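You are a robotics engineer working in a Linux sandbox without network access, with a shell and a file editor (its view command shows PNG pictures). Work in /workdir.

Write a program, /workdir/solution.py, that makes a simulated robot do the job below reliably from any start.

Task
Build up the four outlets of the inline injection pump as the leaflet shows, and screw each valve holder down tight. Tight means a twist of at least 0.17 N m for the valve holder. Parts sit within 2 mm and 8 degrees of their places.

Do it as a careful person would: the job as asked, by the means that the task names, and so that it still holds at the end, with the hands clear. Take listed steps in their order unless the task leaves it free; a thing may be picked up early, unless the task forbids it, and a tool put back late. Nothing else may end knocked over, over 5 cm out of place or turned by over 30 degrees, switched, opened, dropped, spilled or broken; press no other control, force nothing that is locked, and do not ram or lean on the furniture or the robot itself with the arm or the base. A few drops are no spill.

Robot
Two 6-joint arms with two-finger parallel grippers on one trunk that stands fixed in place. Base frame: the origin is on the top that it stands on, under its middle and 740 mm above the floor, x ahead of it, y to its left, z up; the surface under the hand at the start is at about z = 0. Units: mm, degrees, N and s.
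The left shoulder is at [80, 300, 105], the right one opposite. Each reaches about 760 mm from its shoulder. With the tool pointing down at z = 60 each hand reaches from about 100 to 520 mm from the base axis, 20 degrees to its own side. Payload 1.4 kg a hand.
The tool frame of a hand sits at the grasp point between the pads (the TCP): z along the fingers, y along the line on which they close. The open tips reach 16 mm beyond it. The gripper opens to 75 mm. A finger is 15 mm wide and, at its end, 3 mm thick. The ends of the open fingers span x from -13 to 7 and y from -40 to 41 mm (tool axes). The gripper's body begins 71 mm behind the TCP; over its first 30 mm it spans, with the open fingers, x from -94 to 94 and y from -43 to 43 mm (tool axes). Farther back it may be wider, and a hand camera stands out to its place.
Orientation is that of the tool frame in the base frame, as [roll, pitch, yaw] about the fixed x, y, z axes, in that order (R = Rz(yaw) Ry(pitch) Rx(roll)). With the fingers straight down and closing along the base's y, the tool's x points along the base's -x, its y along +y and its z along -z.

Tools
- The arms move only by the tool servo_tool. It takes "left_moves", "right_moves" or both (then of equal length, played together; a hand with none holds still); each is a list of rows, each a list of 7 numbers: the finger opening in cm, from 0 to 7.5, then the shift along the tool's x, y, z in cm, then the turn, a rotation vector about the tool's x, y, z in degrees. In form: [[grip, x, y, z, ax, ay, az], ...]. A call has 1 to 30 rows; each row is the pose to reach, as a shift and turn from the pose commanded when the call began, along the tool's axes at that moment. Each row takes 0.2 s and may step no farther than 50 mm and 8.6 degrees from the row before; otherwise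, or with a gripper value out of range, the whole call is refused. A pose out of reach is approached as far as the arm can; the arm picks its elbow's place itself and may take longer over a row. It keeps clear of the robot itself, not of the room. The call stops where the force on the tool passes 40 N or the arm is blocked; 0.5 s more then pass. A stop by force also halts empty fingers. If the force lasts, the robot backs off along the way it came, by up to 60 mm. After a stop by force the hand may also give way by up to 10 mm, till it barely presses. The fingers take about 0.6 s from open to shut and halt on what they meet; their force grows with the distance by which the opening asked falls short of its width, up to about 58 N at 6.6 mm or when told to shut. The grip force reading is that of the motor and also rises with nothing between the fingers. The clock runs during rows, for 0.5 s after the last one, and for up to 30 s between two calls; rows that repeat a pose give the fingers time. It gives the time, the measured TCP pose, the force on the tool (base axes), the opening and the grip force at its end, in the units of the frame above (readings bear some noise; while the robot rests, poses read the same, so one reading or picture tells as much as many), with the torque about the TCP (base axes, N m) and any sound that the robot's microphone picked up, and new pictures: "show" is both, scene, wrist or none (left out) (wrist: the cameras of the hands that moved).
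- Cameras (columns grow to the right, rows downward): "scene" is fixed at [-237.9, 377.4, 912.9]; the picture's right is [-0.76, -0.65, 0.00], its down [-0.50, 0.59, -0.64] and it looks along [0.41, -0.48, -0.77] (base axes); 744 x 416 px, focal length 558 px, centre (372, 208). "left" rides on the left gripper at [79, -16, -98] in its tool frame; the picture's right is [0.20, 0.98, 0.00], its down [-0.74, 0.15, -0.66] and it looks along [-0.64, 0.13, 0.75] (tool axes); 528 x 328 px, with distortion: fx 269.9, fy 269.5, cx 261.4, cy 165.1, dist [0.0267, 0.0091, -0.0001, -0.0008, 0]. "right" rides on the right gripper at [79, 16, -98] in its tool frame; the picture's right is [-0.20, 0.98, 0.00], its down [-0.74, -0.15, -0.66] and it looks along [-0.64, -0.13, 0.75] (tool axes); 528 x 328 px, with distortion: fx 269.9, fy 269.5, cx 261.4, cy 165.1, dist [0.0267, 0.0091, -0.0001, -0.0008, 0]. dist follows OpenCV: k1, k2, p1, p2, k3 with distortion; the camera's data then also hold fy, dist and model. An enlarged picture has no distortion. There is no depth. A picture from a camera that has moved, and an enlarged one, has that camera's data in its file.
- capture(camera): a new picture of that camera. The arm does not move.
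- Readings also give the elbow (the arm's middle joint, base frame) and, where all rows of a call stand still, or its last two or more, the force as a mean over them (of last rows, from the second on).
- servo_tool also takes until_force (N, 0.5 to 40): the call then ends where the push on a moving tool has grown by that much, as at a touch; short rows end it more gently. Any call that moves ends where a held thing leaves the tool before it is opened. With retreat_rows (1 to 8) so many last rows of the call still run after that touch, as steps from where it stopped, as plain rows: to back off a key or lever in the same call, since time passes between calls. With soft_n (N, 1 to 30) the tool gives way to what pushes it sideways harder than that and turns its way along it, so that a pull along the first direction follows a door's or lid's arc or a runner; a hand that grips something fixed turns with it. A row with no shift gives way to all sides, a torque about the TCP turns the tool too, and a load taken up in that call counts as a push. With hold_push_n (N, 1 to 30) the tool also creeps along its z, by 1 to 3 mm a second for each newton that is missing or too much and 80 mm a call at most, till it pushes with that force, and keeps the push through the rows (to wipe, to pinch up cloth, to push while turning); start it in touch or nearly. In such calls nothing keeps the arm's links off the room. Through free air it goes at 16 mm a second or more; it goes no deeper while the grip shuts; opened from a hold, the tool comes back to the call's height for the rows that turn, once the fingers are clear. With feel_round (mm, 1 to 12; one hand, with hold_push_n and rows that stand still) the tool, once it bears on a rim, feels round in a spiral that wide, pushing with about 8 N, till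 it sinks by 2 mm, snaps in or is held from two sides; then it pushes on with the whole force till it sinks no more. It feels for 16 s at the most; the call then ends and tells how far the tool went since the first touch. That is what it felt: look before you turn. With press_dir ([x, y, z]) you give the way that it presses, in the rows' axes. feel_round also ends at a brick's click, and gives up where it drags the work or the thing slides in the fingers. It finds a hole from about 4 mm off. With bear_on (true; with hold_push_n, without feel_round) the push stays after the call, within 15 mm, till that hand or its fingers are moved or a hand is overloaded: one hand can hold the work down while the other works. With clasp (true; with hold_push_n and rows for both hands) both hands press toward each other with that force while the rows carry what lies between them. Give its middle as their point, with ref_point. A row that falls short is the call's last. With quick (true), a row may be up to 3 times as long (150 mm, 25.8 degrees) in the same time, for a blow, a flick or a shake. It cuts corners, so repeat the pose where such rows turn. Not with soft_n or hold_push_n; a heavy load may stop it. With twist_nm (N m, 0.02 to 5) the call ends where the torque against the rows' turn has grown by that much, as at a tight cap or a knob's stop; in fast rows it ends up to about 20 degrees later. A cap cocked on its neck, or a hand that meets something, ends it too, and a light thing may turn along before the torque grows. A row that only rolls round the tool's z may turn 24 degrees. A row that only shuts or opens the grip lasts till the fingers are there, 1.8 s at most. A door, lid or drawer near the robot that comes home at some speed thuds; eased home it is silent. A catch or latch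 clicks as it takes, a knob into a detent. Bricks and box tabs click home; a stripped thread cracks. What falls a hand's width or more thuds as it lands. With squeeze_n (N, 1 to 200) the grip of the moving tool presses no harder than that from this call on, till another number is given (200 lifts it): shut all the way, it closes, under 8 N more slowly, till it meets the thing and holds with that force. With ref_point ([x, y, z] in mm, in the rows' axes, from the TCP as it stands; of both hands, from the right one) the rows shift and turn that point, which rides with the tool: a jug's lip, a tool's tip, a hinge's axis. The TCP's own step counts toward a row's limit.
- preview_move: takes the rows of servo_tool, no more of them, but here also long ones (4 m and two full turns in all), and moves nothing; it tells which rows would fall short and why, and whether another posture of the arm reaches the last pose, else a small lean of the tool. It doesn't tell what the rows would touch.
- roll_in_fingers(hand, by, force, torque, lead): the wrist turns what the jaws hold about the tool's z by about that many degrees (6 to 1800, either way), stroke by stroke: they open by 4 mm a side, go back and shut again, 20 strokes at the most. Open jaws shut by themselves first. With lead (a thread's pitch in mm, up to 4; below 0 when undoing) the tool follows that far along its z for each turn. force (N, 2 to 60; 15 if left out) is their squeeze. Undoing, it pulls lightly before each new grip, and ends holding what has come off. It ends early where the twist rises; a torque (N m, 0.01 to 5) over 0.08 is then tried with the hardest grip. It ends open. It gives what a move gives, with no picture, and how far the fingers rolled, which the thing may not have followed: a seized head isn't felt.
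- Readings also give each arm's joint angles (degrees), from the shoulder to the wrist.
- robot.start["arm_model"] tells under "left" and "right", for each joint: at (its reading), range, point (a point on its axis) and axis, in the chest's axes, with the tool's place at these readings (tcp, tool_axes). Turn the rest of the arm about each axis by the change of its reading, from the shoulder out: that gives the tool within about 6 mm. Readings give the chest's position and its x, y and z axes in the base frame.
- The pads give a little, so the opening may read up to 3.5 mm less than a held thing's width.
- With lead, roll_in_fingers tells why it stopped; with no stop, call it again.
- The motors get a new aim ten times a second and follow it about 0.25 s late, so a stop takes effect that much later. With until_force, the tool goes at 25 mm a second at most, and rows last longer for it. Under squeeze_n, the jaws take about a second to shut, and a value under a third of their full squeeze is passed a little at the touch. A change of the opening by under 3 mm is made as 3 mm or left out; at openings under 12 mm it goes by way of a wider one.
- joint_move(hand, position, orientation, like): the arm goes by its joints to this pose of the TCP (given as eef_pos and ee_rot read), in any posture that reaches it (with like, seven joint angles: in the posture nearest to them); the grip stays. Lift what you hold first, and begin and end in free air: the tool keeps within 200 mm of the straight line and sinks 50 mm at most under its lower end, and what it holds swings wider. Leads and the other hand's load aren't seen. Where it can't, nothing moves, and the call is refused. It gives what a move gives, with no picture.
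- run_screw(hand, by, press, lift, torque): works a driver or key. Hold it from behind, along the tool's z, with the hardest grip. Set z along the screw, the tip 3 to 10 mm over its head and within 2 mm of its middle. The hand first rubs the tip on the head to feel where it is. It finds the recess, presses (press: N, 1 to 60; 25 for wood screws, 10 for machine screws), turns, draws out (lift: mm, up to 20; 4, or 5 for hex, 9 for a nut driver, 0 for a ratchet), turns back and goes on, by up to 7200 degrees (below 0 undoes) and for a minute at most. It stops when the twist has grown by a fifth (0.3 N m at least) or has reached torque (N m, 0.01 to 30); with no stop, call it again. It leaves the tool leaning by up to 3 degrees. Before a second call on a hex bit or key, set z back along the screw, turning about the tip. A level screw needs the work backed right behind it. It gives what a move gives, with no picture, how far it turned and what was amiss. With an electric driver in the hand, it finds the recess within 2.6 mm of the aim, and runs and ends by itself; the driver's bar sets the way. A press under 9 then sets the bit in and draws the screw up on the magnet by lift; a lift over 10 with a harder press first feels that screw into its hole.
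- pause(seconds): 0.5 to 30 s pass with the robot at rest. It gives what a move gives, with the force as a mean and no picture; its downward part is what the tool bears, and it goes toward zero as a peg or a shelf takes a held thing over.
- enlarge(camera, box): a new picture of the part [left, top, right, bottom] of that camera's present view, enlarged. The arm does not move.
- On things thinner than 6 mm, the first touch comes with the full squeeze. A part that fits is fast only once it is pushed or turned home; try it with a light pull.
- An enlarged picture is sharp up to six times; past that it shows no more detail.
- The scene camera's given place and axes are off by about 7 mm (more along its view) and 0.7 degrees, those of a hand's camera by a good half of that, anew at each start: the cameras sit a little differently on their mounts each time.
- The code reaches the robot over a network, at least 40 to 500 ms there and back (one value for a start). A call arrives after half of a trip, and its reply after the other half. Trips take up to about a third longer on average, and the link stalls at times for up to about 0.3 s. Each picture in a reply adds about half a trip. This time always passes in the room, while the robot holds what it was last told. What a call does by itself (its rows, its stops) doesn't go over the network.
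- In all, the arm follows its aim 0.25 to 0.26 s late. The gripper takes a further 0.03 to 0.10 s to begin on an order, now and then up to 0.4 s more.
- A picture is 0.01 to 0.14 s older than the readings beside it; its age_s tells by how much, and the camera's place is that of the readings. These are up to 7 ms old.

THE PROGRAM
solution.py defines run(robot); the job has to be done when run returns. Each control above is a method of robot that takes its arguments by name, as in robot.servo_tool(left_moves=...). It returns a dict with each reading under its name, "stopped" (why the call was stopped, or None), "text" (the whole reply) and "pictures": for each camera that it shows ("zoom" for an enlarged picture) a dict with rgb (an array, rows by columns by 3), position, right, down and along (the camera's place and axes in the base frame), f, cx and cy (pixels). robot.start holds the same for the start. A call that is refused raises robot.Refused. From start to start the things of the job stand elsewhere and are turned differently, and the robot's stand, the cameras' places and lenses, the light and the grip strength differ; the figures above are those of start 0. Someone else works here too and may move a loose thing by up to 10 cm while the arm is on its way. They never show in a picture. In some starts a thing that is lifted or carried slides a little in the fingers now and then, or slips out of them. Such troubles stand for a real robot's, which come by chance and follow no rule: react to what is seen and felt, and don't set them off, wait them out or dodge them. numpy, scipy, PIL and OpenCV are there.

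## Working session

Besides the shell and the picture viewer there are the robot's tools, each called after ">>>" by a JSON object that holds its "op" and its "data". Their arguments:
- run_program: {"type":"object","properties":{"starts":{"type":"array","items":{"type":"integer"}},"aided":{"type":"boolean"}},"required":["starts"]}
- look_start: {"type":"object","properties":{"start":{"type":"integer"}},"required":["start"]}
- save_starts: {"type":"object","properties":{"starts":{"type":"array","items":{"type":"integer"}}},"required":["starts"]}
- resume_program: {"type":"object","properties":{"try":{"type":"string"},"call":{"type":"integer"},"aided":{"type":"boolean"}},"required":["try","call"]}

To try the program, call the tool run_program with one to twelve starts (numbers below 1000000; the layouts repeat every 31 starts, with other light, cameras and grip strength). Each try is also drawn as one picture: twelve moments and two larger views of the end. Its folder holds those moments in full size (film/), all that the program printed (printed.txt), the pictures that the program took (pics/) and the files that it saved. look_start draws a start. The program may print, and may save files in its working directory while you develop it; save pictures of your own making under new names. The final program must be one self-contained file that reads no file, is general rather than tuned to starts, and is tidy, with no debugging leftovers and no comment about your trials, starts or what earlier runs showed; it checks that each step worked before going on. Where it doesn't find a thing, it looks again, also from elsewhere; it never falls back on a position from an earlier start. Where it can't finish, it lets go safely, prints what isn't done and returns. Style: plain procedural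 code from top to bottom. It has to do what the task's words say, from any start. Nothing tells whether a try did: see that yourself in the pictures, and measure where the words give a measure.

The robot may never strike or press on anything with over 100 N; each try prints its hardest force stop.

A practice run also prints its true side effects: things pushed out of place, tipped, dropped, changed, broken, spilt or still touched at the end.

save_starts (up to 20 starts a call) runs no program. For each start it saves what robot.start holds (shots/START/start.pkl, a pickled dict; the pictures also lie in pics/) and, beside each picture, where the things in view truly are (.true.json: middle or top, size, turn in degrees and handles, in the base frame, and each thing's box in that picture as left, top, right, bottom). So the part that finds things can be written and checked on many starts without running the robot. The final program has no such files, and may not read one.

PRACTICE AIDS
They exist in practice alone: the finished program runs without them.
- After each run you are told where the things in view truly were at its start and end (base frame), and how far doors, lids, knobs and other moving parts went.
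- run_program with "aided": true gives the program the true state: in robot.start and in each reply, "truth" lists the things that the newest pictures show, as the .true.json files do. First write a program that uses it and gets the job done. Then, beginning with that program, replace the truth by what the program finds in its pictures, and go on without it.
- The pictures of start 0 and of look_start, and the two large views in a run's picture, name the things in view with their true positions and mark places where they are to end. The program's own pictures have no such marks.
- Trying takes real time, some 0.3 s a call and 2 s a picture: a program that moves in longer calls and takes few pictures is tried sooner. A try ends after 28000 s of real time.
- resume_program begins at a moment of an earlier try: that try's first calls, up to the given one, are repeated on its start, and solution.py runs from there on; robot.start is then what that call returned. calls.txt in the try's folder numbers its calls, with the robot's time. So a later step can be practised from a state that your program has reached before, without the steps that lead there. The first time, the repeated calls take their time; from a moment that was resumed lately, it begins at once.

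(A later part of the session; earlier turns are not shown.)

```bash
cd /workdir && cat src/i_handle.py src/j_search.py src/m_main.py
```

```text
# ---------------------------------------------------------------- taking and setting down

def put(part, T):
    """Note the part's pose. On the board it goes with the board."""
    u, v, _ = apply(inv(S.board.pose), middle_of(part.kind, T))
    part.anchor, part.bore = S.board if abs(u) < 100 and abs(v) < 95 else S.table, None
    part.place = inv(part.anchor.pose) @ T


def watch(part, reaches, learn=False, shift=np.eye(4)):
    """Look at a part that is about to be taken, and note just where it is."""
    pics = look(part.anchor, middle_of(part.kind, pose_of(part)), 2.6, learn)
    height = 0.7 if part.anchor is S.table else 0.05
    found = refit(pics, part, shift @ pose_of(part), (1.5, 1.5, height, 0.2, 0.2, 4), reaches)
    part.place = inv(part.anchor.pose) @ found.pose
    return found.score > 0.33


def take(part, turn, hold, width):
    """Line the open fingers up with the part by eye, close them and lift it."""
    k, fine = part.kind, (2, 1.5, 1, 0.6, 0.4)
    over = max(apply(pose_of(part), k.form.corners)[:, 2].max() + 10, 70) - apply(pose_of(part) @ turn @ hold, (0, 0, TIP))[2]
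    travel(shifted(pose_of(part) @ turn @ hold, over), width + (11 if k.form is HOLDER else 8), show='wrist')
    there = watch(part, (4, 3) + fine, learn=True)
    if there:
        play(straight(shifted(pose_of(part) @ turn @ hold, 5)))
    for _ in range(4):
        if there:
            settle(pose_of(part) @ turn @ hold, show='wrist')
            there = watch(part, fine)
        error = untwist(inv(pose_of(part) @ turn @ hold) @ tool())
        if norm(error[:2]) < 0.9 and abs(error[2]) < min(0.8, k.bite / 4):
            break
    if not there:
        part.anchor = None
        raise RuntimeError(f'a {k.name} is not where it was')
    need(norm(error[:3]) < 3, f'the fingers did not get round a {k.name}')
    clamp(width, show='wrist')
    need(-3.5 < S.width - width < 4, f'the fingers did not close on a {k.name}')
    off_centre = apply(inv(tool()) @ pose_of(part) @ turn, (0, 0, k.waist))[1]
    watch(part, fine, shift=pose(-off_centre * tool()[:3, 1]))
    S.hold = inv(pose_of(part) @ turn) @ tool()
    S.held, part.anchor, part.misses = part, None, 0
    rise(36 if k.form is BARREL else 15)


def carry(goal):
    """Take the held part to the goal: low as far as a free spot on the way, so as not to go high over other parts."""
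    S.fix = np.eye(4)
    here, there = tool()[:3, 3], goal[:3, 3]
    detour, place = cheapest((norm((p - here)[:2]) + norm((p - there)[:2]) - norm((there - here)[:2]), p)
                             for p in free_spots(14))
    end, way = within_reach(goal), None
    if end is not None and detour < 200 and floor_under(here[None])[0] > 0:
        turned_with_arm = flat(*place[:2], here[2], bearing(place) - bearing(here)) @ pose(-here) @ tool()
        via = within_reach(turned_with_arm)
        low = None if via is None else route(S.q, via, S.width)
        high = low and route(low[2], end, S.width)
        way = high and low[:2] + high
    if way and allowed(way):
        follow(way, show='wrist')
    else:
        travel(goal, show='wrist')


def set_aside():
    """Set the held part down on the bare table, standing if that can be done, and see how it has come to rest."""
    part, solids = S.held, obstacles()
    k, P = part.kind, place_to_stand(part.kind, S.hold, solids)
    if P is None:
        P = place_to_lie(k, S.hold, solids)
    need(P is not None, f'there is no place to set a {k.name} down')
    travel(shifted(P @ S.hold, 15), show='wrist')
    check_hold(look(S.table, middle_of(k, P) + (0, 0, 15), 2.3))
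    creep(P @ S.hold)
    let_go(S.width + 10)
    rise(k.height + 10)
    need(examine(part, P), f'a {k.name} that was set down is not there')


# ---------------------------------------------------------------- into the bore

PECKS = [(0, 0), (0, 0)] + [(r * np.cos(a), 0.7 * r * np.sin(a)) for r in (1.1, 2.3)
                            for a in np.radians((0, 180, 60, 240, 120, 300))]


def foot_in_bore(i):
    """Look at the held part over bore i. Gives where its foot is, from the middle of the mouth."""
    check_hold(look(S.pump, apply(tool(), (0, 0, TIP + 4)), 2.4))
    return (inv(bore(i)) @ tool() @ inv(S.hold))[:3, 3]


def lower(i, yaw):
    """Lower the held part into bore i. Where it catches it is drawn back and tried a little to the side."""
    k, part = S.held.kind, S.held
    part.misses += 1
    carry(bore(i, k.gates[0] + 7, yaw) @ S.hold)
    check_hold(look(S.pump, apply(tool(), (0, 0, TIP + 4)), 2.4, learn=True))
    for gate in k.gates:
        for x, y in PECKS:
            aim_at = bore(i, 0, yaw) @ pose((x, y, 0))
            for _ in range(2):
                settle(shifted(aim_at, gate + 2.5) @ S.hold, show='wrist')
                if norm(foot_in_bore(i)[:2] - apply(inv(bore(i)), aim_at[:3, 3])[:2]) < 0.8:
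                    break
            depth = max(gate - 3.5, release_height(k, S.hold))
            creep(shifted(aim_at, depth) @ S.hold, show='wrist')
            if foot_in_bore(i)[2] < depth + 1.5:
                break
            rise(3)
        else:
            raise RuntimeError(f'a {k.name} does not go into bore {i + 1}')
    if depth > release_height(k, S.hold) + 0.5:
        creep(shifted(aim_at, release_height(k, S.hold)) @ S.hold)


def seat(part, i):
    part.anchor, part.bore, part.place = S.pump, i, flat(BORES[i], 0, part.kind.seat)


def sits(part, i):
    """Look into bore i. Tells whether the part sits in it as it should."""
    rim = apply(bore(i), polygon(9, -7, 12))
    for pics in views_of(rim, 1, (150, 180), things()[:1], 4):
        if locate(pics, S.pump).good:
            found = refit(pics, part, bore(i, part.kind.seat), (0.5, 0.5, 2, 1, 1, 0.01), (3, 2, 1, 0.6, 0.4))
            return found.score > 0.55 and abs(found.x[2]) < 2
    return False


def tap(i, yaw, hold):
    """Press a valve or a washer that has caught in the mouth down with the fingertips, one each side of the valve."""
    touch = bore(i, -lowest_finger(hold), yaw) @ hold
    travel(shifted(touch, 24), 17.5, show='wrist')
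    look(S.pump, bore(i)[:3, 3])
    settle(shifted(touch, 18), show='wrist')
    look(S.pump, bore(i)[:3, 3])
    creep(shifted(touch, -1.5))
    rise(25)


def fit_part(i, yaw):
    """Set the held part into bore i and see that it sits."""
    part, k = S.held, S.held.kind
    lower(i, yaw)
    if k.form is HOLDER:
        return start_thread(i, yaw)
    let_go(k.width + 7)
    seat(part, i)
    rise(k.height - k.waist + 15)
    calibrate()
    for taps_left in (2, 1, 0) if k.form is VALVE or k.form is WASHER else (0,):
        if sits(part, i):
            return
        if taps_left:
            tap(i, yaw, S.hold)
    part.anchor = part.bore = None
    raise RuntimeError(f'a {k.name} does not sit in bore {i + 1}')


# ---------------------------------------------------------------- screwing

PITCH, THREAD_START = 1.5, -0.9


def arc(i, hold, start, end):
    """Joint angles that take the hand about bore i from one (height, yaw) of the holder to another."""
    steps = [S.q]
    for z, yaw in np.linspace(start, end, int(abs(end[1] - start[1]) / 7) + 2)[1:]:
        steps.append(joints_for(bore(i, z, yaw) @ hold, steps[-1], 0.0))
        need(steps[-1] is not None, 'a turn is out of reach')
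    return steps[1:]


def turn_holder(i, hold, z, angle, **options):
    """Turn the gripped holder clockwise by the angle, following its thread. Gives its height and yaw after that."""
    start = yaw_of(inv(bore(i)) @ tool() @ inv(hold))
    play(arc(i, hold, (z, start), (z - PITCH * angle / 360, start - angle)), **options)
    end = start - angle + wrap(yaw_of(inv(bore(i)) @ tool() @ inv(hold)) - start + angle)
    return z - PITCH * (start - end) / 360, end


def start_thread(i, yaw):
    """Set the held holder on its thread and give it a first turn before letting go."""
    part = S.held
    creep(bore(i, THREAD_START - 0.5, yaw) @ S.hold)
    z, end = turn_holder(i, S.hold, THREAD_START - 0.5, min(120, yaw - swing(i, S.hold, obstacles())[-1]), twist_nm=0.3)
    let_go(33)
    seat(part, i)
    part.place = flat(BORES[i], 0, z + 0.5, end)


def watch_holder(part, learn=False):
    """Look at a holder in its bore. Gives its height and the yaw of its flats."""
    pics = look(S.pump, middle_of(part.kind, pose_of(part)), 2.3, learn)
    found = max((refit(pics, part, pose_of(part) @ flat(0, 0, 0, yaw), (0.2, 0.2, 1, 0.2, 0.2, 6), (2, 1.5, 1, 0.6, 0.4))
                 for yaw in (0, 20, 40)), key=lambda found: found.score)
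    if found.score < 0.35:
        part.anchor = part.bore = None
        raise RuntimeError('a valve holder is not in its bore')
    seen = inv(S.pump.pose) @ found.pose
    part.place = flat(BORES[part.bore], 0, seen[2, 3], yaw_of(seen))
    return seen[2, 3], yaw_of(seen)


def twist_felt():
    return S.reply[S.arm.hand + '_moment'][2]


def screw(part):
    """Screw a holder down stroke by stroke, and then in small steps till its twist is well over what is asked."""
    i, k, solids = part.bore, part.kind, obstacles(part)
    holds = [hold_of(k, tilt)[0] for tilt in (0, 4, 8, 12, 16, 20, 25)]
    _, hold, yaws = cheapest((n - min(len(yaws), 19), hold, yaws)
                             for n, hold in enumerate(holds) for yaws in [swing(i, hold, solids)])
    need(len(yaws) > 8, f'the hand cannot turn a holder in bore {i + 1}')
    z, flats = part.place[2, 3], yaw_of(part.place)
    now = inv(bore(i, z)) @ tool() @ inv(hold)
    if norm(apply(now, (0, 0, k.waist)) - (0, 0, k.waist)) > 8 or S.width < 30:
        travel(bore(i, z + 32, yaws[0] - (yaws[0] - flats) % 60) @ hold, 33, show='wrist')
        z, flats = watch_holder(part)
        now = flat(0, 0, 0, yaws[0] - (yaws[0] - flats) % 60)
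    play(straight(bore(i, z, yaw_of(now)) @ hold))
    for _ in range(30):
        start = yaws[0] - (yaws[0] - flats) % 60
        now = yaws[0] - 130 + wrap(yaw_of(inv(bore(i)) @ tool() @ inv(hold)) - yaws[0] + 130)
        play(arc(i, hold, (z, now), (z, start)))
        settle(bore(i, z, start) @ hold, show='wrist')
        z, flats = watch_holder(part, learn=True)
        start += wrap(flats - start, 60)
        play(straight(bore(i, z, start) @ hold))
        clamp(k.width)
        idle = twist_felt()
        z, flats = turn_holder(i, hold, z, min(180, start - yaws[-1]), twist_nm=0.3)
        while S.reply['stopped'] or twist_felt() - idle > 0.12:
            flats = flats + 360 * round((start - 90 - flats) / 360)
            part.tight = z < k.seat + 1.5 and twist_felt() - idle > 0.34
            if part.tight or flats < yaws[-1] or S.width > k.width + 1:
                break
            z, flats = turn_holder(i, hold, z, 5)
        let_go(33)
        part.place = flat(BORES[i], 0, z, flats)
        if part.tight:
            rise(35)
            return calibrate()
    raise RuntimeError(f'the valve holder in bore {i + 1} does not get tight')


# ---------------------------------------------------------------- searching for parts

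TILE = 48.0
ANY_LEAN = (20, 40, 60, 75, 100, 120, 140, 160)


def resting(k, lean, heading):
    """The pose of a part that leans so, with its middle over the origin and its lowest point at height 0."""
    T = flat(0, 0, 0, heading) @ pose(turn=(0, lean, 0)) @ pose((0, 0, -k.height / 2))
    return shifted(T, -apply(T, k.form.corners)[:, 2].min())


def floor_under(points):
    """The height of the top that lies under each point."""
    heights = np.zeros(len(points))
    for anchor in (S.pump, S.board):
        p = apply(inv(anchor.pose), points)
        for planes in anchor.form.solids:
            walls, top = planes[np.abs(planes[:, 2]) < 0.1], planes[planes[:, 2].argmax()]
            inside = (p @ walls[:, :3].T + walls[:, 3]).max(1) < 0
            heights = np.maximum(heights, inside * (anchor.pose[2, 3] - top[3]))
    return heights


@functools.cache
def view_from(n, angle):
    """What shows of the n-th kind of part to an eye in its x-z plane, at an angle to its axis."""
    form = KINDS[n].form
    eye = form.middle + apply(pose(turn=(0, angle, 0)), (0, 0, 220))
    points, ways = outline(form.edges, 1.5, eye)
    shown = ~hidden(points, eye, [(np.eye(4), form)])
    return points[shown], ways[shown]


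def matches(pics, part, lean, tile):
    """For each top in the tile, the score and the pose at which a part with that lean matches the pictures best."""
    k, cell, size, found = part.kind, 1.5, int(part.kind.form.radius * 1.1) + 4, []
    n = [other is k for other in KINDS].index(True)
    headings = range(0, 360, 15 if 30 < lean < 150 else 45) if 0 < lean < 180 else [0]
    poses = [resting(k, lean, heading) for heading in headings]
    places = grid(tile, (TILE / 2, TILE / 2), cell, 0)
    floor = floor_under(places.reshape(-1, 3)).reshape(places.shape[:2])
    for z in np.unique(floor):
        middle = np.r_[tile[:2], z] + middle_of(k, poses[0])
        total, count = np.zeros((len(poses), *floor.shape), 'f4'), 0.7
        for pic in pics:
            eye, coarse = pic.camera[:3, 3], places[::4, ::4].reshape(-1, 3) + (0, 0, middle[2])
            seen = in_view(pic, coarse, 10) & (norm(coarse - eye, axis=1) < 1.9 * (eye[2] - z))
            seen[seen] = ~hidden(coarse[seen], eye, things(part) + pic.cover)
            if not seen.any():
                continue
            seen = cv2.resize(seen.reshape(9, 9).astype('f4'), floor.shape)
            field = edge_field([pic], grid(tile, np.full(2, TILE / 2 + size * cell), cell, middle[2]), cell)
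            count = count + seen
            for m, T in enumerate(poses if np.abs(field).max() > 0.25 else []):
                T = pose((*tile[:2], z)) @ T
                x, y, up = apply(inv(T), eye) - k.form.middle
                points, ways = view_from(n, round(np.degrees(np.arctan2(np.hypot(x, y), up)) / 8) * 8)
                T = T @ flat(0, 0, 0, np.degrees(np.arctan2(y, x)))
                a, b = (apply(T, p) - eye for p in (points, points + 0.1 * ways))
                a, b = (eye + p * (middle[2] - eye[2]) / p[:, 2:] for p in (a, b))
                total[m] += seen * cv2.dilate(match(field, (a - middle) / cell, b - a, size), np.ones((2, 2))) / len(a)
        scores = total / count * (cv2.dilate((floor == z).astype('u1'), np.ones((9, 9))) * (floor <= z))
        m, i, j = np.unravel_index(scores.argmax(), scores.shape)
        found.append((scores[m, i, j], pose(places[i, j] + (0, 0, z)) @ poses[m]))
    return found


def likeness(im, k):
    """From 0 to 1 for each pixel: how much it has the colour of that kind of part."""
    return np.exp(-0.5 * (((im - S.beige - k.colour) / (0.45, 0.17, 0.09)) ** 2).sum(-1)).astype('f4')


def core(k, T):
    """Points inside a part at pose T."""
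    return apply(T, k.form.middle + np.vstack([(k.form.corners - k.form.middle) * (0.8, 0.8, s) for s in (0.85, 0.4)]))


def has_colour(pics, part, T):
    """From 0 to 1: whether the pictures show the part's colour where it would be at pose T."""
    points = core(part.kind, T)
    seen = np.vstack([colours(pic, points[shows(pic, points, things(part)) > 0]) for pic in pics])
    return min(1.0, likeness(seen, part.kind).sum() / (len(seen) + 1) / 0.4)


def fit_loose(pics, part, T):
    """Fit a part that may stand, lie or lean. If it is near a way of resting on the top under it, it is taken so."""
    k, reaches = part.kind, (3, 2, 2, 1.5, 1, 1, 0.7)
    spins = (0, 20, 40) if k.form is HOLDER else (0,)
    found = max((refit(pics, part, T @ flat(0, 0, 0, spin), (3, 3, 2, 10, 10, 10), reaches) for spin in spins),
                key=lambda found: found.score)
    if k.reversible and lean_of(found.pose) > 90:
        found.pose = found.pose @ pose((0, 0, k.height)) @ FLIP
    lean, middle = lean_of(found.pose), middle_of(k, found.pose)
    rest = min(k.rests, key=lambda angle: abs(angle - lean))
    T = pose(middle, unit(np.cross((0, 0, 1), found.pose[:3, 2])) * (rest - lean)) @ pose(-middle) @ found.pose
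    corners = apply(T, k.form.corners)
    gap = corners[:, 2].min() - floor_under(corners[corners[:, 2] < corners[:, 2].min() + 1]).max()
    found.score = judge(pics, part, found.pose)
    found.score -= 0.06 + 0.15 * (distances(apply(found.pose, k.form.corners), obstacles(part)[:-1]).min() > 4)
    if abs(rest - lean) < 15 and abs(gap) < 8:
        rested = refit(pics, part, shifted(T, -gap), (3, 3, 0.1, 0.1, 0.1, 10), reaches)
        rested.score = judge(pics, part, rested.pose)
        return max(found, rested, key=lambda found: found.score)
    return found


def judge(pics, part, T):
    """How well the part at pose T matches the pictures, each of which may be a little off, in outline and colour."""
    singly = [refit([pic], part, T, (1, 1, 0.5, 0.1, 0.1, 0.1), (1.5, 1, 0.7, 0.4)) for pic in pics]
    edges = sum(found.score * found.count for found in singly) / (sum(found.count for found in singly) + 20)
    return edges * has_colour(pics, part, T)


def identify(pics, parts, point):
    """Which of the parts the near pictures show about the point, and its fit."""
    fits = []
    for part in {id(p.kind): p for p in parts}.values():
        k = part.kind
        found = sum((matches(pics, part, lean, point) for lean in k.rests + ANY_LEAN), [])
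        starts = [T for _, T in sorted(found, key=lambda m: -m[0] * has_colour(pics, part, m[1]))[:5]]
        lodged = [bore(i, z) for i in range(4) for z in k.gates + (k.seat,)]
        lodged += [S.board.pose @ flat(k.home[0], v, k.home[1]) for v in COLUMNS if k.home]
        starts += [T for T in lodged if norm(T[:2, 3] - point[:2]) < 22]
        fits += [(part, fit_loose(pics, part, T)) for T in starts]
    return max(fits, key=lambda entry: entry[1].score)


def examine(parts, point):
    """Look closely, from two sides, whether one of the parts is near the point. If so, note it and tell."""
    points = point + grid((0, 0), (12, 12), 12, 4).reshape(-1, 3)
    views = views_of(points, 2, (165, 200, 260), things() + furniture(), 2.6)
    if not views:
        return False
    part, found = identify([view[1] for view in register(views, point)], parts, point)
    if found.score > 0.4:
        put(part, found.pose)
        for i in range(4):
            if kind_due(i) is part.kind and norm(found.pose[:3, 3] - bore(i, part.kind.seat)[:3, 3]) < 3.5:
                seat(part, i)
    return found.score > 0.4


def missing():
    return [p for p in S.parts if not p.anchor and p is not S.held]


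def suspects(pics, k):
    """The places where the pictures show something new in the colour of that kind, the likeliest first."""
    near = (norm(CELLS - foot_of(S.arm), axis=2) < 560) & (CELLS[..., 0] > -40)
    places = CELLS[near] + np.outer(floor_under(CELLS[near]), (0, 0, 1))
    places = np.vstack([places + (0, 0, z) for z in (min(k.height, 8), min(k.height + 8, 26))])
    total, count = 0, 0.2
    for pic in pics:
        new = likeness(pic.im, k) * pic.changed
        for T, form in things()[2:]:
            if in_view(pic, apply(T, form.middle), -20) and apply(T, form.corners)[:, 2].max() > floor_under(T[None, :3, 3])[0]:
                cv2.fillConvexPoly(new, cv2.convexHull(project(pic, apply(T, 1.1 * form.corners)).astype('i4')), 0)
        weight = shows(pic, places, things() + furniture())
        total += weight * sample(cv2.GaussianBlur(new, (0, 0), 5), project(pic, places).reshape(2, -1, 2)).ravel()
        count += weight
    heat = total / count
    while heat.max() > 0.06:
        yield places[heat.argmax()], heat.max()
        heat[norm(places[:, :2] - places[heat.argmax(), :2], axis=1) < 24] = 0


def search(pics):
    """Examine the likeliest places for the missing parts."""
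    for k in KINDS:
        for point in itertools.islice(suspects(pics, k), 8):
            if not any(p.kind is k for p in missing()):
                break
            examine([p for p in missing() if norm(np.subtract(p.kind.colour, k.colour)[1:]) < 0.2], point)
# ---------------------------------------------------------------- the job

def advance():
    """Do the next piece of the job: all four of a kind before the next kind, the far bore first. False when done."""
    for p in S.parts:
        if p.kind.form is HOLDER and p.bore is not None and not p.tight:
            screw(p)
            return True
    stage, _, i = min((sum(p.bore == i for p in S.parts), -norm(bore(i)[:2, 3] - S.board.pose[:2, 3]), i)
                      for i in range(4))
    if stage == len(KINDS):
        return False
    k = KINDS[stage]
    if not S.held:
        S.fix = np.eye(4)
        free = [p for p in S.parts if p.kind is k and p.anchor and p.bore is None]
        need(free, f'no {k.name} is to be found')
        part = min(free, key=lambda p: norm(pose_of(p)[:3, 3] - foot_of(S.arm)))
        grip = plan(part, i)
        need(grip, f'a {k.name} lies where the fingers cannot get at it')
        take(part, *grip)
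    cost, yaw = into_bore(k, S.hold, i, obstacles())
    if cost < np.inf and S.held.misses < 2:
        fit_part(i, yaw)
    else:
        set_aside()
    return True


def recover(point):
    """After a trouble at the point: draw the hand out and up, and see anew where things are."""
    if not S.held and S.opening < 75:
        let_go(S.width + 8)
    rise(max(15, floor_under(point[None])[0] + (55 if S.held else 30) - fingertips()[2]))
    if S.moved:
        anchor, S.moved = S.moved, None
        find_again(anchor)
    if not S.held:
        take_stock(point)


def build():
    """Work on till the job is done or too much has gone wrong."""
    trouble_at, troubles = None, 0
    for _ in range(120):
        try:
            if trouble_at is not None:
                recover(trouble_at)
                trouble_at = None
            if not advance():
                return
        except (RuntimeError, S.robot.Refused) as trouble:
            print(f'Trouble: {trouble}.')
            trouble_at, troubles = fingertips(), troubles + 1
            need(troubles < 20, 'too much has gone wrong')


def withdraw():
    """Set down what is held, and take the hand clear of the work."""
    if S.held:
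        set_aside()
    travel(pose(foot_of(S.arm) + (210, 0, 215)) @ FLIP, 75)


def run(robot):
    begin(robot)
    for steps in ((survey, lambda: take_stock(apply(S.pump.pose, (0, -110, 0))), build), (withdraw,)):
        try:
            for step in steps:
                step()
        except (RuntimeError, robot.Refused) as trouble:
            print(f'Stopped: {trouble}.')
    for i in range(4):
        lacking = [k.name for k in KINDS[sum(p.bore == i for p in S.parts):]]
        if lacking:
            print(f'Not done: outlet {i + 1} lacks its {", ".join(lacking)}.')
        elif not any(p.tight for p in S.parts if p.bore == i):
            print(f'Not done: the valve holder of outlet {i + 1} is not tight.')
```

```bash
cd /workdir && cat dev/rec.py mk.sh py.sh dl.py ed.py t8.py t7.py; ls; ls dev; ls tries* runs* 2>/dev/null | head -50
```

```text
# ======== practice-only recording wrapper
import pickle as _pk, time as _tm, traceback as _tb, os as _os, builtins as _bi, glob as _gl
np.set_printoptions(suppress=True,linewidth=200)
_LOG=[];_N=[0];_OUT=[None];_HOOK=globals().get('_HOOK',[]);_RESUME=globals().get('_RESUME')
def _log(*a):
    if _OUT[0] is None: _OUT[0]=open('detail.txt','w')
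    _bi.print('%4d'%_N[0],*a,file=_OUT[0],flush=True)
def print(*a):
    _log('##',*a);_bi.print(_N[0],*a)
def _pack(r):
    d=dict(r);d['pictures']={c:{**{k:v for k,v in p.items() if k!='rgb'},'png':cv2.imencode('.png',np.asarray(p['rgb']),[16,1])[1]} for c,p in r.get('pictures',{}).items()};return d
class _Rec:
    def __init__(s,r): s.r=r;s.start=r.start;s.Refused=r.Refused;_LOG.extend([('skip',{},'')]*_N[0]);_LOG.append(('start',{},_pack(r.start)))
    def __getattr__(s,n):
        f=getattr(s.r,n)
        def g(**k):
            for h in _HOOK: k=h(n,k) or k
            try: r=f(**k)
            except s.Refused as e: _log('REFUSED',n,e);raise
            _LOG.append((n,k,_pack(r)));_N[0]+=1
            if r.get('stopped'): _log('   [stopped: %s]'%r['stopped'])
            if n=='servo_tool' and any(w in r['text'] for w in('thud','crack','click')): _log('   [sound]',[l for l in r['text'].split(chr(10)) if any(w in l for w in('thud','crack','click'))])
            return r
        return g
def _ps(T): return '(%.1f %.1f %.1f lean %.0f head %.0f)'%(*T[:3,3],lean_of(T),np.degrees(np.arctan2(T[1,2],T[0,2])) if lean_of(T)>2 else yaw_of(T))
_ST=[]
def _trace(name,before=None,after=None):
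    f=globals()[name]
    def g(*a,**k):
        if before: before(*a,**k)
        _ST.append(name);t=_tm.process_time()
        try: r=f(*a,**k)
        finally: _ST.pop()
        if after: after(r,_tm.process_time()-t,*a,**k)
        return r
    globals()[name]=g
def _tilt(h): return round(np.degrees(np.arctan2(h[0,2],-h[2,2])))
def _traces():
    _trace('advance',lambda:_save('%d'%_N[0]))
    _trace('recover',lambda p:(setattr(S,'_at',p),_save('%d'%_N[0]),delattr(S,'_at'),_log('RECOVER',p.round())))
    _trace('survey',None,lambda r,t:_log('survey',S.cal.round(1),_ps(S.pump.pose),_ps(S.board.pose),'cpu %.0f'%t))
    _trace('plan',None,lambda r,t,p,i:_log('PLAN',p.kind.name,'bore',i,_ps(pose_of(p)),r and('tilt',_tilt(r[1]),'yaw',round(yaw_of(r[0])),r[2]),'cpu %.1f'%t))
    _trace('measure');_trace('locate',None,lambda r,t,pics,a,w=0:(not r.good or w or norm(r.x[:3])>2) and 'register' not in _ST and ('measure' not in _ST or w<4 and r.count>150) and 'locate_nearer' not in _ST and _log('     locate',a.name,w,r.x.round(1),round(r.score,2),r.count))
    _trace('refit',None,lambda r,t,pics,p,*a:_ST and _ST[-1] in('watch','sits','examine') and _log('   ',_ST[-1],r.x.round(1),round(r.score,2),r.count,*(('err',untwist(inv(S._goal())@tool()).round(1)) if _ST[-1]=='watch' else())))
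    _trace('watch');_trace('register');_trace('locate_nearer')
    _trace('take',lambda p,turn,hold,w:setattr(S,'_goal',lambda:pose_of(p)@turn@hold),lambda r,t,p,turn,hold,w:_log('  taken',untwist(hold@inv(S.hold)).round(1),S.width))
    _trace('fit',None,lambda r,t,*a:_ST and _ST[-1]=='check_hold' and a[4][0]<1 and setattr(S,'_h',(r.x.round(1),round(r.score,2))))
    _trace('check_hold',lambda p:setattr(S,'_old',S.hold),lambda r,t,p:S._old is not S.hold and _log('    HOLD CHANGED',untwist(S._old@inv(S.hold)).round(1),*S._h))
    _trace('foot_in_bore',None,lambda r,t,i:_log('    foot',r.round(1),'held',*S._h,S.reply[S.arm.hand+'_force'],S.width))
    _trace('sits',None,lambda r,t,p,i:_log('  SITS' if r else '  NOT SITTING',p.kind.name,i,'clock',S.reply['clock']))
    _trace('tap',lambda *a:print('tap'))
    _trace('set_aside',lambda:print('set aside',S.held.kind.name,_tilt(S.hold)))
    _trace('turn_holder',None,lambda r,t,i,h,z,a,**k:_log('    turn',round(a),np.round(r,1),'Mz',twist_felt(),S.reply[S.arm.hand+'_force'],S.width))
    _trace('watch_holder',None,lambda r,t,*a,**k:_log('   holder',np.round(r,1)))
    _trace('screw',None,lambda r,t,p:_log('  TIGHT',p.bore,S.reply['clock']))
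    _trace('fit_loose',None,lambda r,t,pics,p,T:_log('      loose',p.kind.name,_ps(T),'->',_ps(r.pose),round(r.score,2),r.count))
    _trace('examine',lambda p,T:_log('  examine',p.kind.name,_ps(T)),lambda r,t,p,T:print('examined',p.kind.name,r and _ps(pose_of(p))))
    _trace('search',None,lambda r,t,pics,c,w:_log('  searched',c.round(),len(pics),w,'cpu %.1f'%t,'missing',[p.kind.name for p in missing()]))
_run=run
def run(robot):
    t=_tm.time();_traces()
    try:
        if _RESUME:
            _N[0]=_RESUME[1];_restore(_Rec(robot),*_RESUME)
            if '_resumed' in globals(): _resumed()
            else:
                if hasattr(S,'_at'):
                    try: recover(vars(S).pop('_at'))
                    except RuntimeError as e: print('Trouble',e)
                build();withdraw()
        else: _run(_Rec(robot))
    except BaseException: print(_tb.format_exc()[-900:])
    print('clock',S.reply['clock'],'pics',sum(len(r['pictures']) for _,_,r in _LOG if isinstance(r,dict)),'real s',round(_tm.time()-t),'cpu',round(_tm.process_time()))
    _pk.dump(_LOG,open('log.pkl','wb'))
_NAMES=('PUMP','BOARD','BARREL','VALVE','WASHER','SPRING','HOLDER')
class _P(_pk.Pickler):
    def persistent_id(s,o):
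        if o is getattr(S,'robot',None): return 'robot'
        if isinstance(o,SimpleNamespace):
            for n in _NAMES:
                if o is globals()[n]: return n
            for i,k in enumerate(KINDS):
                if o is k: return 'K%d'%i
class _U(_pk.Unpickler):
    def persistent_load(s,n): return None if n=='robot' else KINDS[int(n[1])] if n[0]=='K' else globals()[n]
def _save(name):
    _P(open('ck_%s.pkl'%name,'wb')).dump({**vars(S),'reply':None,'_goal':None,'_n':_N[0]});_log('ck')
def _restore(robot,run,name):
    d=_U(open(_gl.glob('/workdir/runs/%s*/ck_%s.pkl'%(run,name))[0],'rb')).load();vars(S).update(d);S.robot=robot;note(robot.start)
#!/bin/bash
# mk.sh [extra files]  -> solution.py with the practice wrapper
cd /workdir; cat src/[a-y]_*.py "$@" dev/rec.py > solution.py; python3 -m py_compile solution.py && wc -l solution.py
#!/bin/bash
cd /workdir; PYTHONPATH=$PYTHONPATH:/workdir python3 "$@"
import pickle,glob,time,sys
exec(''.join(open(f).read() for f in sorted(glob.glob('/workdir/src/[a-y]_*.py'))))
from mont import mont
np.set_printoptions(linewidth=200,suppress=True)
def load(run):
    L=pickle.load(open(glob.glob('/workdir/runs/%s*/log.pkl'%run)[0],'rb'))
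    for n,k,r in L:
        if isinstance(r,dict):
            for p in r['pictures'].values(): p['rgb']=cv2.imdecode(p['png'],1)
    return L
def draw(pic,things,others=[],s=2,im=None,col=(255,0,255)):
    if im is None: im=cv2.resize(pic.rgb,None,fx=s,fy=s,interpolation=cv2.INTER_CUBIC)
    p,w=seen_edges(pic,things,others)
    for u in (project(pic,p)+.5)*s-.5: cv2.circle(im,(int(u[0]*16),int(u[1]*16)),12,col,-1,cv2.LINE_AA,4)
    return im
def sheet(L,calls,out='/tmp/m1.png',cols=3,scale=1):
    ims=[]
    for c in calls:
        for p in L[c][2]['pictures'].values():
            im=p['rgb'].copy();cv2.putText(im,str(c),(4,14),0,.5,(255,0,255),2);ims.append(im)
    mont(ims,out,cols,scale)
def track(L,show=None):
    begin(SimpleNamespace(start=L[0][2]));C=reading();out=[]
    for i,(n,k,r) in enumerate(L):
        if n!='servo_tool' or isinstance(r,str) or 'right_moves' not in k: continue
        q0=S.q;note(r);rows=np.array(k['right_moves']);path=[C@twist(x[1:]*(10,10,10,1,1,1)) for x in rows];C=path[-1]
        if r['stopped']: C=reading()
        qs=[];q=q0
        for P in path:
            z=solve(chain,P,q,S.arm.limits+[[-20],[20]]);q=q if z is None else z;qs.append(q)
        out.append((i,q0,np.array(qs),S.q))
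        if show and i in show: print(i,len(rows),r['clock'],reading()[:3,3],'e',(reading()[:3,3]-C[:3,3]).round(1),'dq',(S.q-qs[-1]).round(2),'last',(qs[-1]-qs[max(-len(qs),-6)]).round(2),r['right_force'],r['right_width'],r['right_grip_force'],(r['stopped'] or '')[:40])
    return out
class _U(pickle.Unpickler):
    def persistent_load(s,n): return None if n=='robot' else KINDS[int(n[1])] if n[0]=='K' else globals()[n]
def ck(run,name):
    vars(S).update(_U(open(glob.glob('/workdir/runs/%s*/ck_%s.pkl'%(run,name))[0],'rb')).load())
def pics_at(L,c):
    "hand pictures of call c (a move with show) and of the enlargements that follow"
    k=c
    while 'right_eef_pos' not in L[k][2]: k-=1
    note(L[k][2]);out=[]
    for j in range(c,len(L)):
        if j>c and L[j][0] not in('enlarge','capture'): break
        for n,p in L[j][2]['pictures'].items():
            if n=='right' or n=='zoom' and L[j][1]['camera']=='right': out.append(hand_picture(p,S.q,S.width))
    return out
def sub(f,a,b):
    f='/workdir/src/'+f if '/' not in f else f
    s=open(f).read();assert s.count(a)==1,(f,s.count(a),a[:60]);open(f,'w').write(s.replace(a,b))
def redo(f,name,new):
    "replace the top-level function name by new text ('' removes it)"
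    import re
    f='/workdir/src/'+f if '/' not in f else f
    s=open(f).read();m=re.search(r'^(@[^\n]*\n)?def %s\(.*?(?=^\S|\Z)'%name,s,re.S|re.M);assert m,name
    open(f,'w').write(s[:m.start()]+(new.strip('\n')+'\n\n\n' if new else '')+s[m.end():])
from dl import *
import re
run=sys.argv[1];L=load(run);lines=open(glob.glob('runs/%s*/detail.txt'%run)[0]).read().split('\n');ims=[];done=set()
for a,b in zip(lines,lines[1:]):
    if ' ASTRAY ' in a and ' CLOSE ' in b:
        t=eval(a[a.index('{'):]);rnd=a.split()[2];key=(t['name'],tuple(t['centre']))
        if key in done: continue
        done.add(key)
        begin(SimpleNamespace(start=L[0][2]));ck(run,'r'+rnd);S.barred=[];S.opening=75;S.fix=np.eye(4)
        for p in S.parts: p.kind=[k for k in KINDS if k.name==p.kind.name][0]
        Tb={'020_start0':flat(178.4,66.7,0,-75),'020_start6':flat(321.5,-290.5,0,-98)}[run]@inv(S.board.pose);P=apply(inv(Tb),t['centre'])
        near=[p for p in S.parts if p.anchor and norm(middle_of(p.kind,pose_of(p))-P)<8]
        if near and len(sys.argv)<3: continue
        for p in near: p.anchor=None
        cs=[c for c in range(int(a.split()[0])+1,int(b.split()[0])+1) if L[c][0]=='servo_tool' and L[c][2]['pictures']]
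        if not cs: print(key,'no views');continue
        views=register([pics_at(L,c) for c in cs],P);pics=[v[1] for v in views];o=[];t0=time.time();best=None
        for k in KINDS:
            part=SimpleNamespace(kind=k,anchor=None);_,f=identify(pics,[part],P+(5,-4,0))
            o.append('%s%.2f'%('*' if k.name==t['name'] else '',f.score))
            if k.name==t['name']: best=f;kk=k;col=has_colour(pics,part,f.pose)
        print(key,t['tilt'],len(pics),' '.join(o),'err',(middle_of(kk,best.pose)-P).round(1),'lean %.0f col %.2f cpu %.0f'%(lean_of(best.pose),col,time.time()-t0),flush=True)
        ims+=[draw(p,[(best.pose,kk.form)],s=1) for p in pics]
mont(ims,'/tmp/m_%s.png'%run,6,.6)
from dl import *
run=sys.argv[1];L=load(run);lines=[l.split() for l in open(glob.glob('runs/%s*/detail.txt'%run)[0])]
def truth(c0,c1):
    return {(t['name'],tuple(t['centre']),t['tilt']) for n,k,r in L[c0:c1] for t in r.get('truth',[]) if any(t['name']==k.name for k in KINDS)}
def to_true(p,T): return apply(T,p)
for rnd in '01':
    begin(SimpleNamespace(start=L[0][2]));ck(run,'r'+rnd);S.barred=[];S.opening=75;S.fix=np.eye(4);pics=[];cs=[]
    for w in lines:
        if w[1]=='REVISIT' and w[2]==rnd:
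            pic=pics_at(L,int(w[0]))[0];pic.changed=changes(pic,S.before[int(w[3])]);pics.append(pic);cs.append(int(w[0]))
    t=time.time();register([[p] for p in pics],S.board.pose[:3,3]);print('register',round(time.time()-t,1))
    tr=truth(cs[0],cs[-1]+1);Tb={'020_start0':flat(178.4,66.7,0,-75),'020_start6':flat(321.5,-290.5,0,-98)}[run]@inv(S.board.pose)
    for k in KINDS:
        t=time.time();o=[]
        if k.form is HOLDER:
            pics=S.before
            for p in pics: p.changed=1
            for p in S.parts[16:]: p.anchor=None
        for p,h in itertools.islice(suspects(pics,k),8):
            P=apply(Tb,p);n=min(tr,key=lambda x:norm(P[:2]-x[1][:2]));d=norm(P[:2]-n[1][:2])
            o.append('%.2f %s %s'%(h,P.round().astype(int).tolist(),'%s(%d)'%(n[0].split()[1],d) if d<25 else '-'))
        print(rnd,k.name,round(time.time()-t,1),' | '.join(o))
__pycache__
base.py
dev
dl.py
ed.py
errm.py
kin.py
ld.py
meas.py
mk.sh
mont.py
old
pics
prof.py
pump_fit.pkl
py.sh
runs
shots
show_truth.py
solution.py
src
start0
t1.py
t2.py
t3.py
t4.py
t5.py
t6.py
t7.py
t8.py
topview.py
tray_fit.pkl
d1.py
d2.py
rec.py
stop.py
x1.py
x2.py
x3.py
x4.py
x5.py
x6.py
x7.py
runs:
001_start0
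003_start1
004_start1
005_start1
006_start1
007_start1
008_start1
009_start1
010_start2
011_start1
011_start4
011_start5
011_start7
012_start2
013_start2
014_start2
015_start2
016_start2
017_start2
018_start4
019_start0
019_start3
020_start0
020_start6
021_start0
```

```bash
cd /workdir && cat dev/d1.py && (time ./py.sh t8.py 020_start0) 2>&1 | tail -20 && (time ./py.sh t8.py 020_start6) 2>&1 | tail -20; cat mont.py
```

```text
# data run: survey, then parts let go on the way, the reference views again, close views of what lies about
def _lying(rs):
    out={}
    for r in rs:
        for t in (lambda x:x.get('things',[]) if isinstance(x,dict) else x)(r.get('truth') or []):
            for k in KINDS:
                if t['name'].startswith(k.name) and 'centre' in t: out[(k.name,tuple(np.round(t['centre'])))]=(k,np.array(t['centre']),t)
    return list(out.values())
def run(robot):
    begin(robot);survey();_save('s');print('views',len(S.before),'sightings',len(S.sightings),_N[0])
    hs=[m for k,m,t in _lying([r for _,_,r in _LOG if isinstance(r,dict)]) if k.form is HOLDER];print(hs)
    for p,m in zip(S.parts[16:],hs): put(p,flat(m[0],m[1]))
    rng=np.random.default_rng(int(abs(S.pump.pose[0,3])))
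    for rnd,kinds in enumerate([(0,1,2,3),(2,3,1,0)]):
        for n in kinds:
            k=KINDS[n]
            try:
                part=min([p for p in S.parts if p.kind is k and p.anchor],key=lambda p:rng.random());i=int(rng.integers(4))
                S.fix=np.eye(4);take(part,*plan(part,i));yaw=into_bore(k,S.hold,i,obstacles())[1]
                ways=[];old=globals()['follow'];globals()['follow']=lambda w,*a,**kk:ways.append(w)
                try: carry(bore(i,k.gates[0]+7,yaw)@S.hold)
                finally: globals()['follow']=old
                w=ways[0];steps=between([q for j,q in enumerate(w) if j==0 or norm(q-w[j-1])>1e-6],30,7)
                play(steps[:int(rng.uniform(.1,.95)*len(steps))+1]);print('let go',k.name,_ps(tool()));let_go(60);rise(30)
            except RuntimeError as e:
                print('trouble',e);let_go(50);rise(40)
        c0=_N[0]
        for b in S.before:
            S.fix=np.eye(4);w=route(S.q,b.q,75)
            if w: follow(w,75,show='wrist');_log('REVISIT',rnd,[x is b for x in S.before].index(True),(S.q-b.q).round(2))
        _save('r%d'%rnd)
        for k,m,t in _lying([r for _,_,r in _LOG[c0+1:]]):
            if min([norm(middle_of(p.kind,pose_of(p))-m) for p in S.parts if p.anchor and p.kind is k]+[99])>16:
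                _log('ASTRAY',rnd,k.name,m,t)
                if norm(m-foot_of(S.arm))<520 and m[2]>-5:
                    for v in views_of(m+grid((0,0),(12,12),12,0).reshape(-1,3),2,(165,200),things()+furniture(),2.6): pass
                    _log('CLOSE',rnd,k.name)
('copper washer', (210.0, -164.0, 126.0)) 0 2 0.12 0.22 *0.05 0.12 0.00 err [14.7 -2.2  0.6] lean 0 col 0.09 cpu 8
('pump barrel', (180.0, 149.0, 36.0)) 0 2 *0.28 0.64 0.03 0.08 0.00 err [ 0.2 -0.  -0.8] lean 1 col 0.41 cpu 6
('delivery valve', (170.0, -51.0, 8.0)) 110 2 -0.00 *0.26 0.00 0.07 0.00 err [15.4 11.2 16.7] lean 82 col 1.00 cpu 7
('valve spring', (215.0, -206.0, 135.0)) 0 2 0.21 0.24 0.00 *0.70 0.00 err [-1.1 -1.3 -0.6] lean 0 col 1.00 cpu 7
('pump barrel', (142.0, -5.0, 36.0)) 0 2 *0.50 0.09 0.21 0.04 0.01 err [-0.3  0.4 -0.7] lean 0 col 0.59 cpu 4
('delivery valve', (91.0, -33.0, 8.0)) 109 2 0.01 *0.17 0.01 0.09 0.01 err [0.8 6.3 0.1] lean 109 col 1.00 cpu 5
('copper washer', (209.0, -164.0, 126.0)) 0 2 0.27 0.36 *0.03 0.09 0.00 err [15.7 -2.2  0.6] lean 0 col 0.05 cpu 8
('valve spring', (225.0, -164.0, 109.0)) 108 2 0.17 0.23 0.04 *0.18 0.00 err [ 2.3 -2.4 24.7] lean 61 col 1.00 cpu 5

real	0m51.607s
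user	0m51.368s
sys	0m0.436s
('valve spring', (225.0, -363.0, 18.0)) 90 2 0.14 0.13 -0.05 *0.51 0.01 err [-0.7 -1.9 -0.6] lean 90 col 1.00 cpu 5
('pump barrel', (363.0, -540.0, 10.0)) 85 2 *0.62 0.33 -0.06 0.36 0.00 err [-1.8 -3.   3.7] lean 85 col 1.00 cpu 3
('delivery valve', (465.0, -443.0, 11.0)) 0 2 0.04 *0.74 -0.06 0.14 0.00 err [-0.3 -2.2  0.3] lean 0 col 1.00 cpu 3
('copper washer', (295.0, -315.0, 21.0)) 0 2 0.00 0.02 *0.60 0.00 0.01 err [ 0.5 -1.1 -1.7] lean 33 col 0.93 cpu 5
('valve holder', (111.0, -596.0, 24.0)) 0 2 0.01 0.13 0.00 0.00 *0.24 err [ 0.1 -2.  -0.2] lean 0 col 0.34 cpu 3
('delivery valve', (313.0, -385.0, 20.0)) 110 2 0.07 *0.16 0.12 0.22 0.01 err [  9.  -24.7 -11.7] lean 109 col 1.00 cpu 6
('copper washer', (290.0, -287.0, 13.0)) 0 2 0.00 0.00 *0.82 0.00 0.01 err [ 0.1 -1.8 -0.6] lean 0 col 1.00 cpu 5
('valve spring', (288.0, -365.0, 22.0)) 0 2 0.03 0.54 0.01 *0.75 0.01 err [ 0.1 -1.5  0. ] lean 0 col 1.00 cpu 5
('pump barrel', (354.0, -302.0, 36.0)) 0 2 *0.47 0.17 0.42 0.00 0.01 err [-0.3 -1.4 -0.5] lean 0 col 0.56 cpu 5
('copper washer', (342.0, -421.0, 1.0)) 0 2 0.01 0.26 *0.84 0.01 0.00 err [-0.2 -1.2 -0. ] lean 0 col 1.00 cpu 5

real	0m45.826s
user	0m45.823s
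sys	0m0.242s
import sys
from PIL import Image
def mont(files,out,cols,scale=1.0):
    ims=[Image.open(f).convert('RGB') if isinstance(f,str) else Image.fromarray(f) for f in files]
    ims=[i.resize((int(i.width*scale),int(i.height*scale)),Image.LANCZOS) for i in ims]
    w=max(i.width for i in ims);h=max(i.height for i in ims)
    rows=(len(ims)+cols-1)//cols
    M=Image.new('RGB',(w*cols,h*rows))
    for k,i in enumerate(ims): M.paste(i,((k%cols)*w,(k//cols)*h))
    M.save(out)
if __name__=='__main__':
    mont(sys.argv[4:],sys.argv[1],int(sys.argv[2]),float(sys.argv[3]))
```

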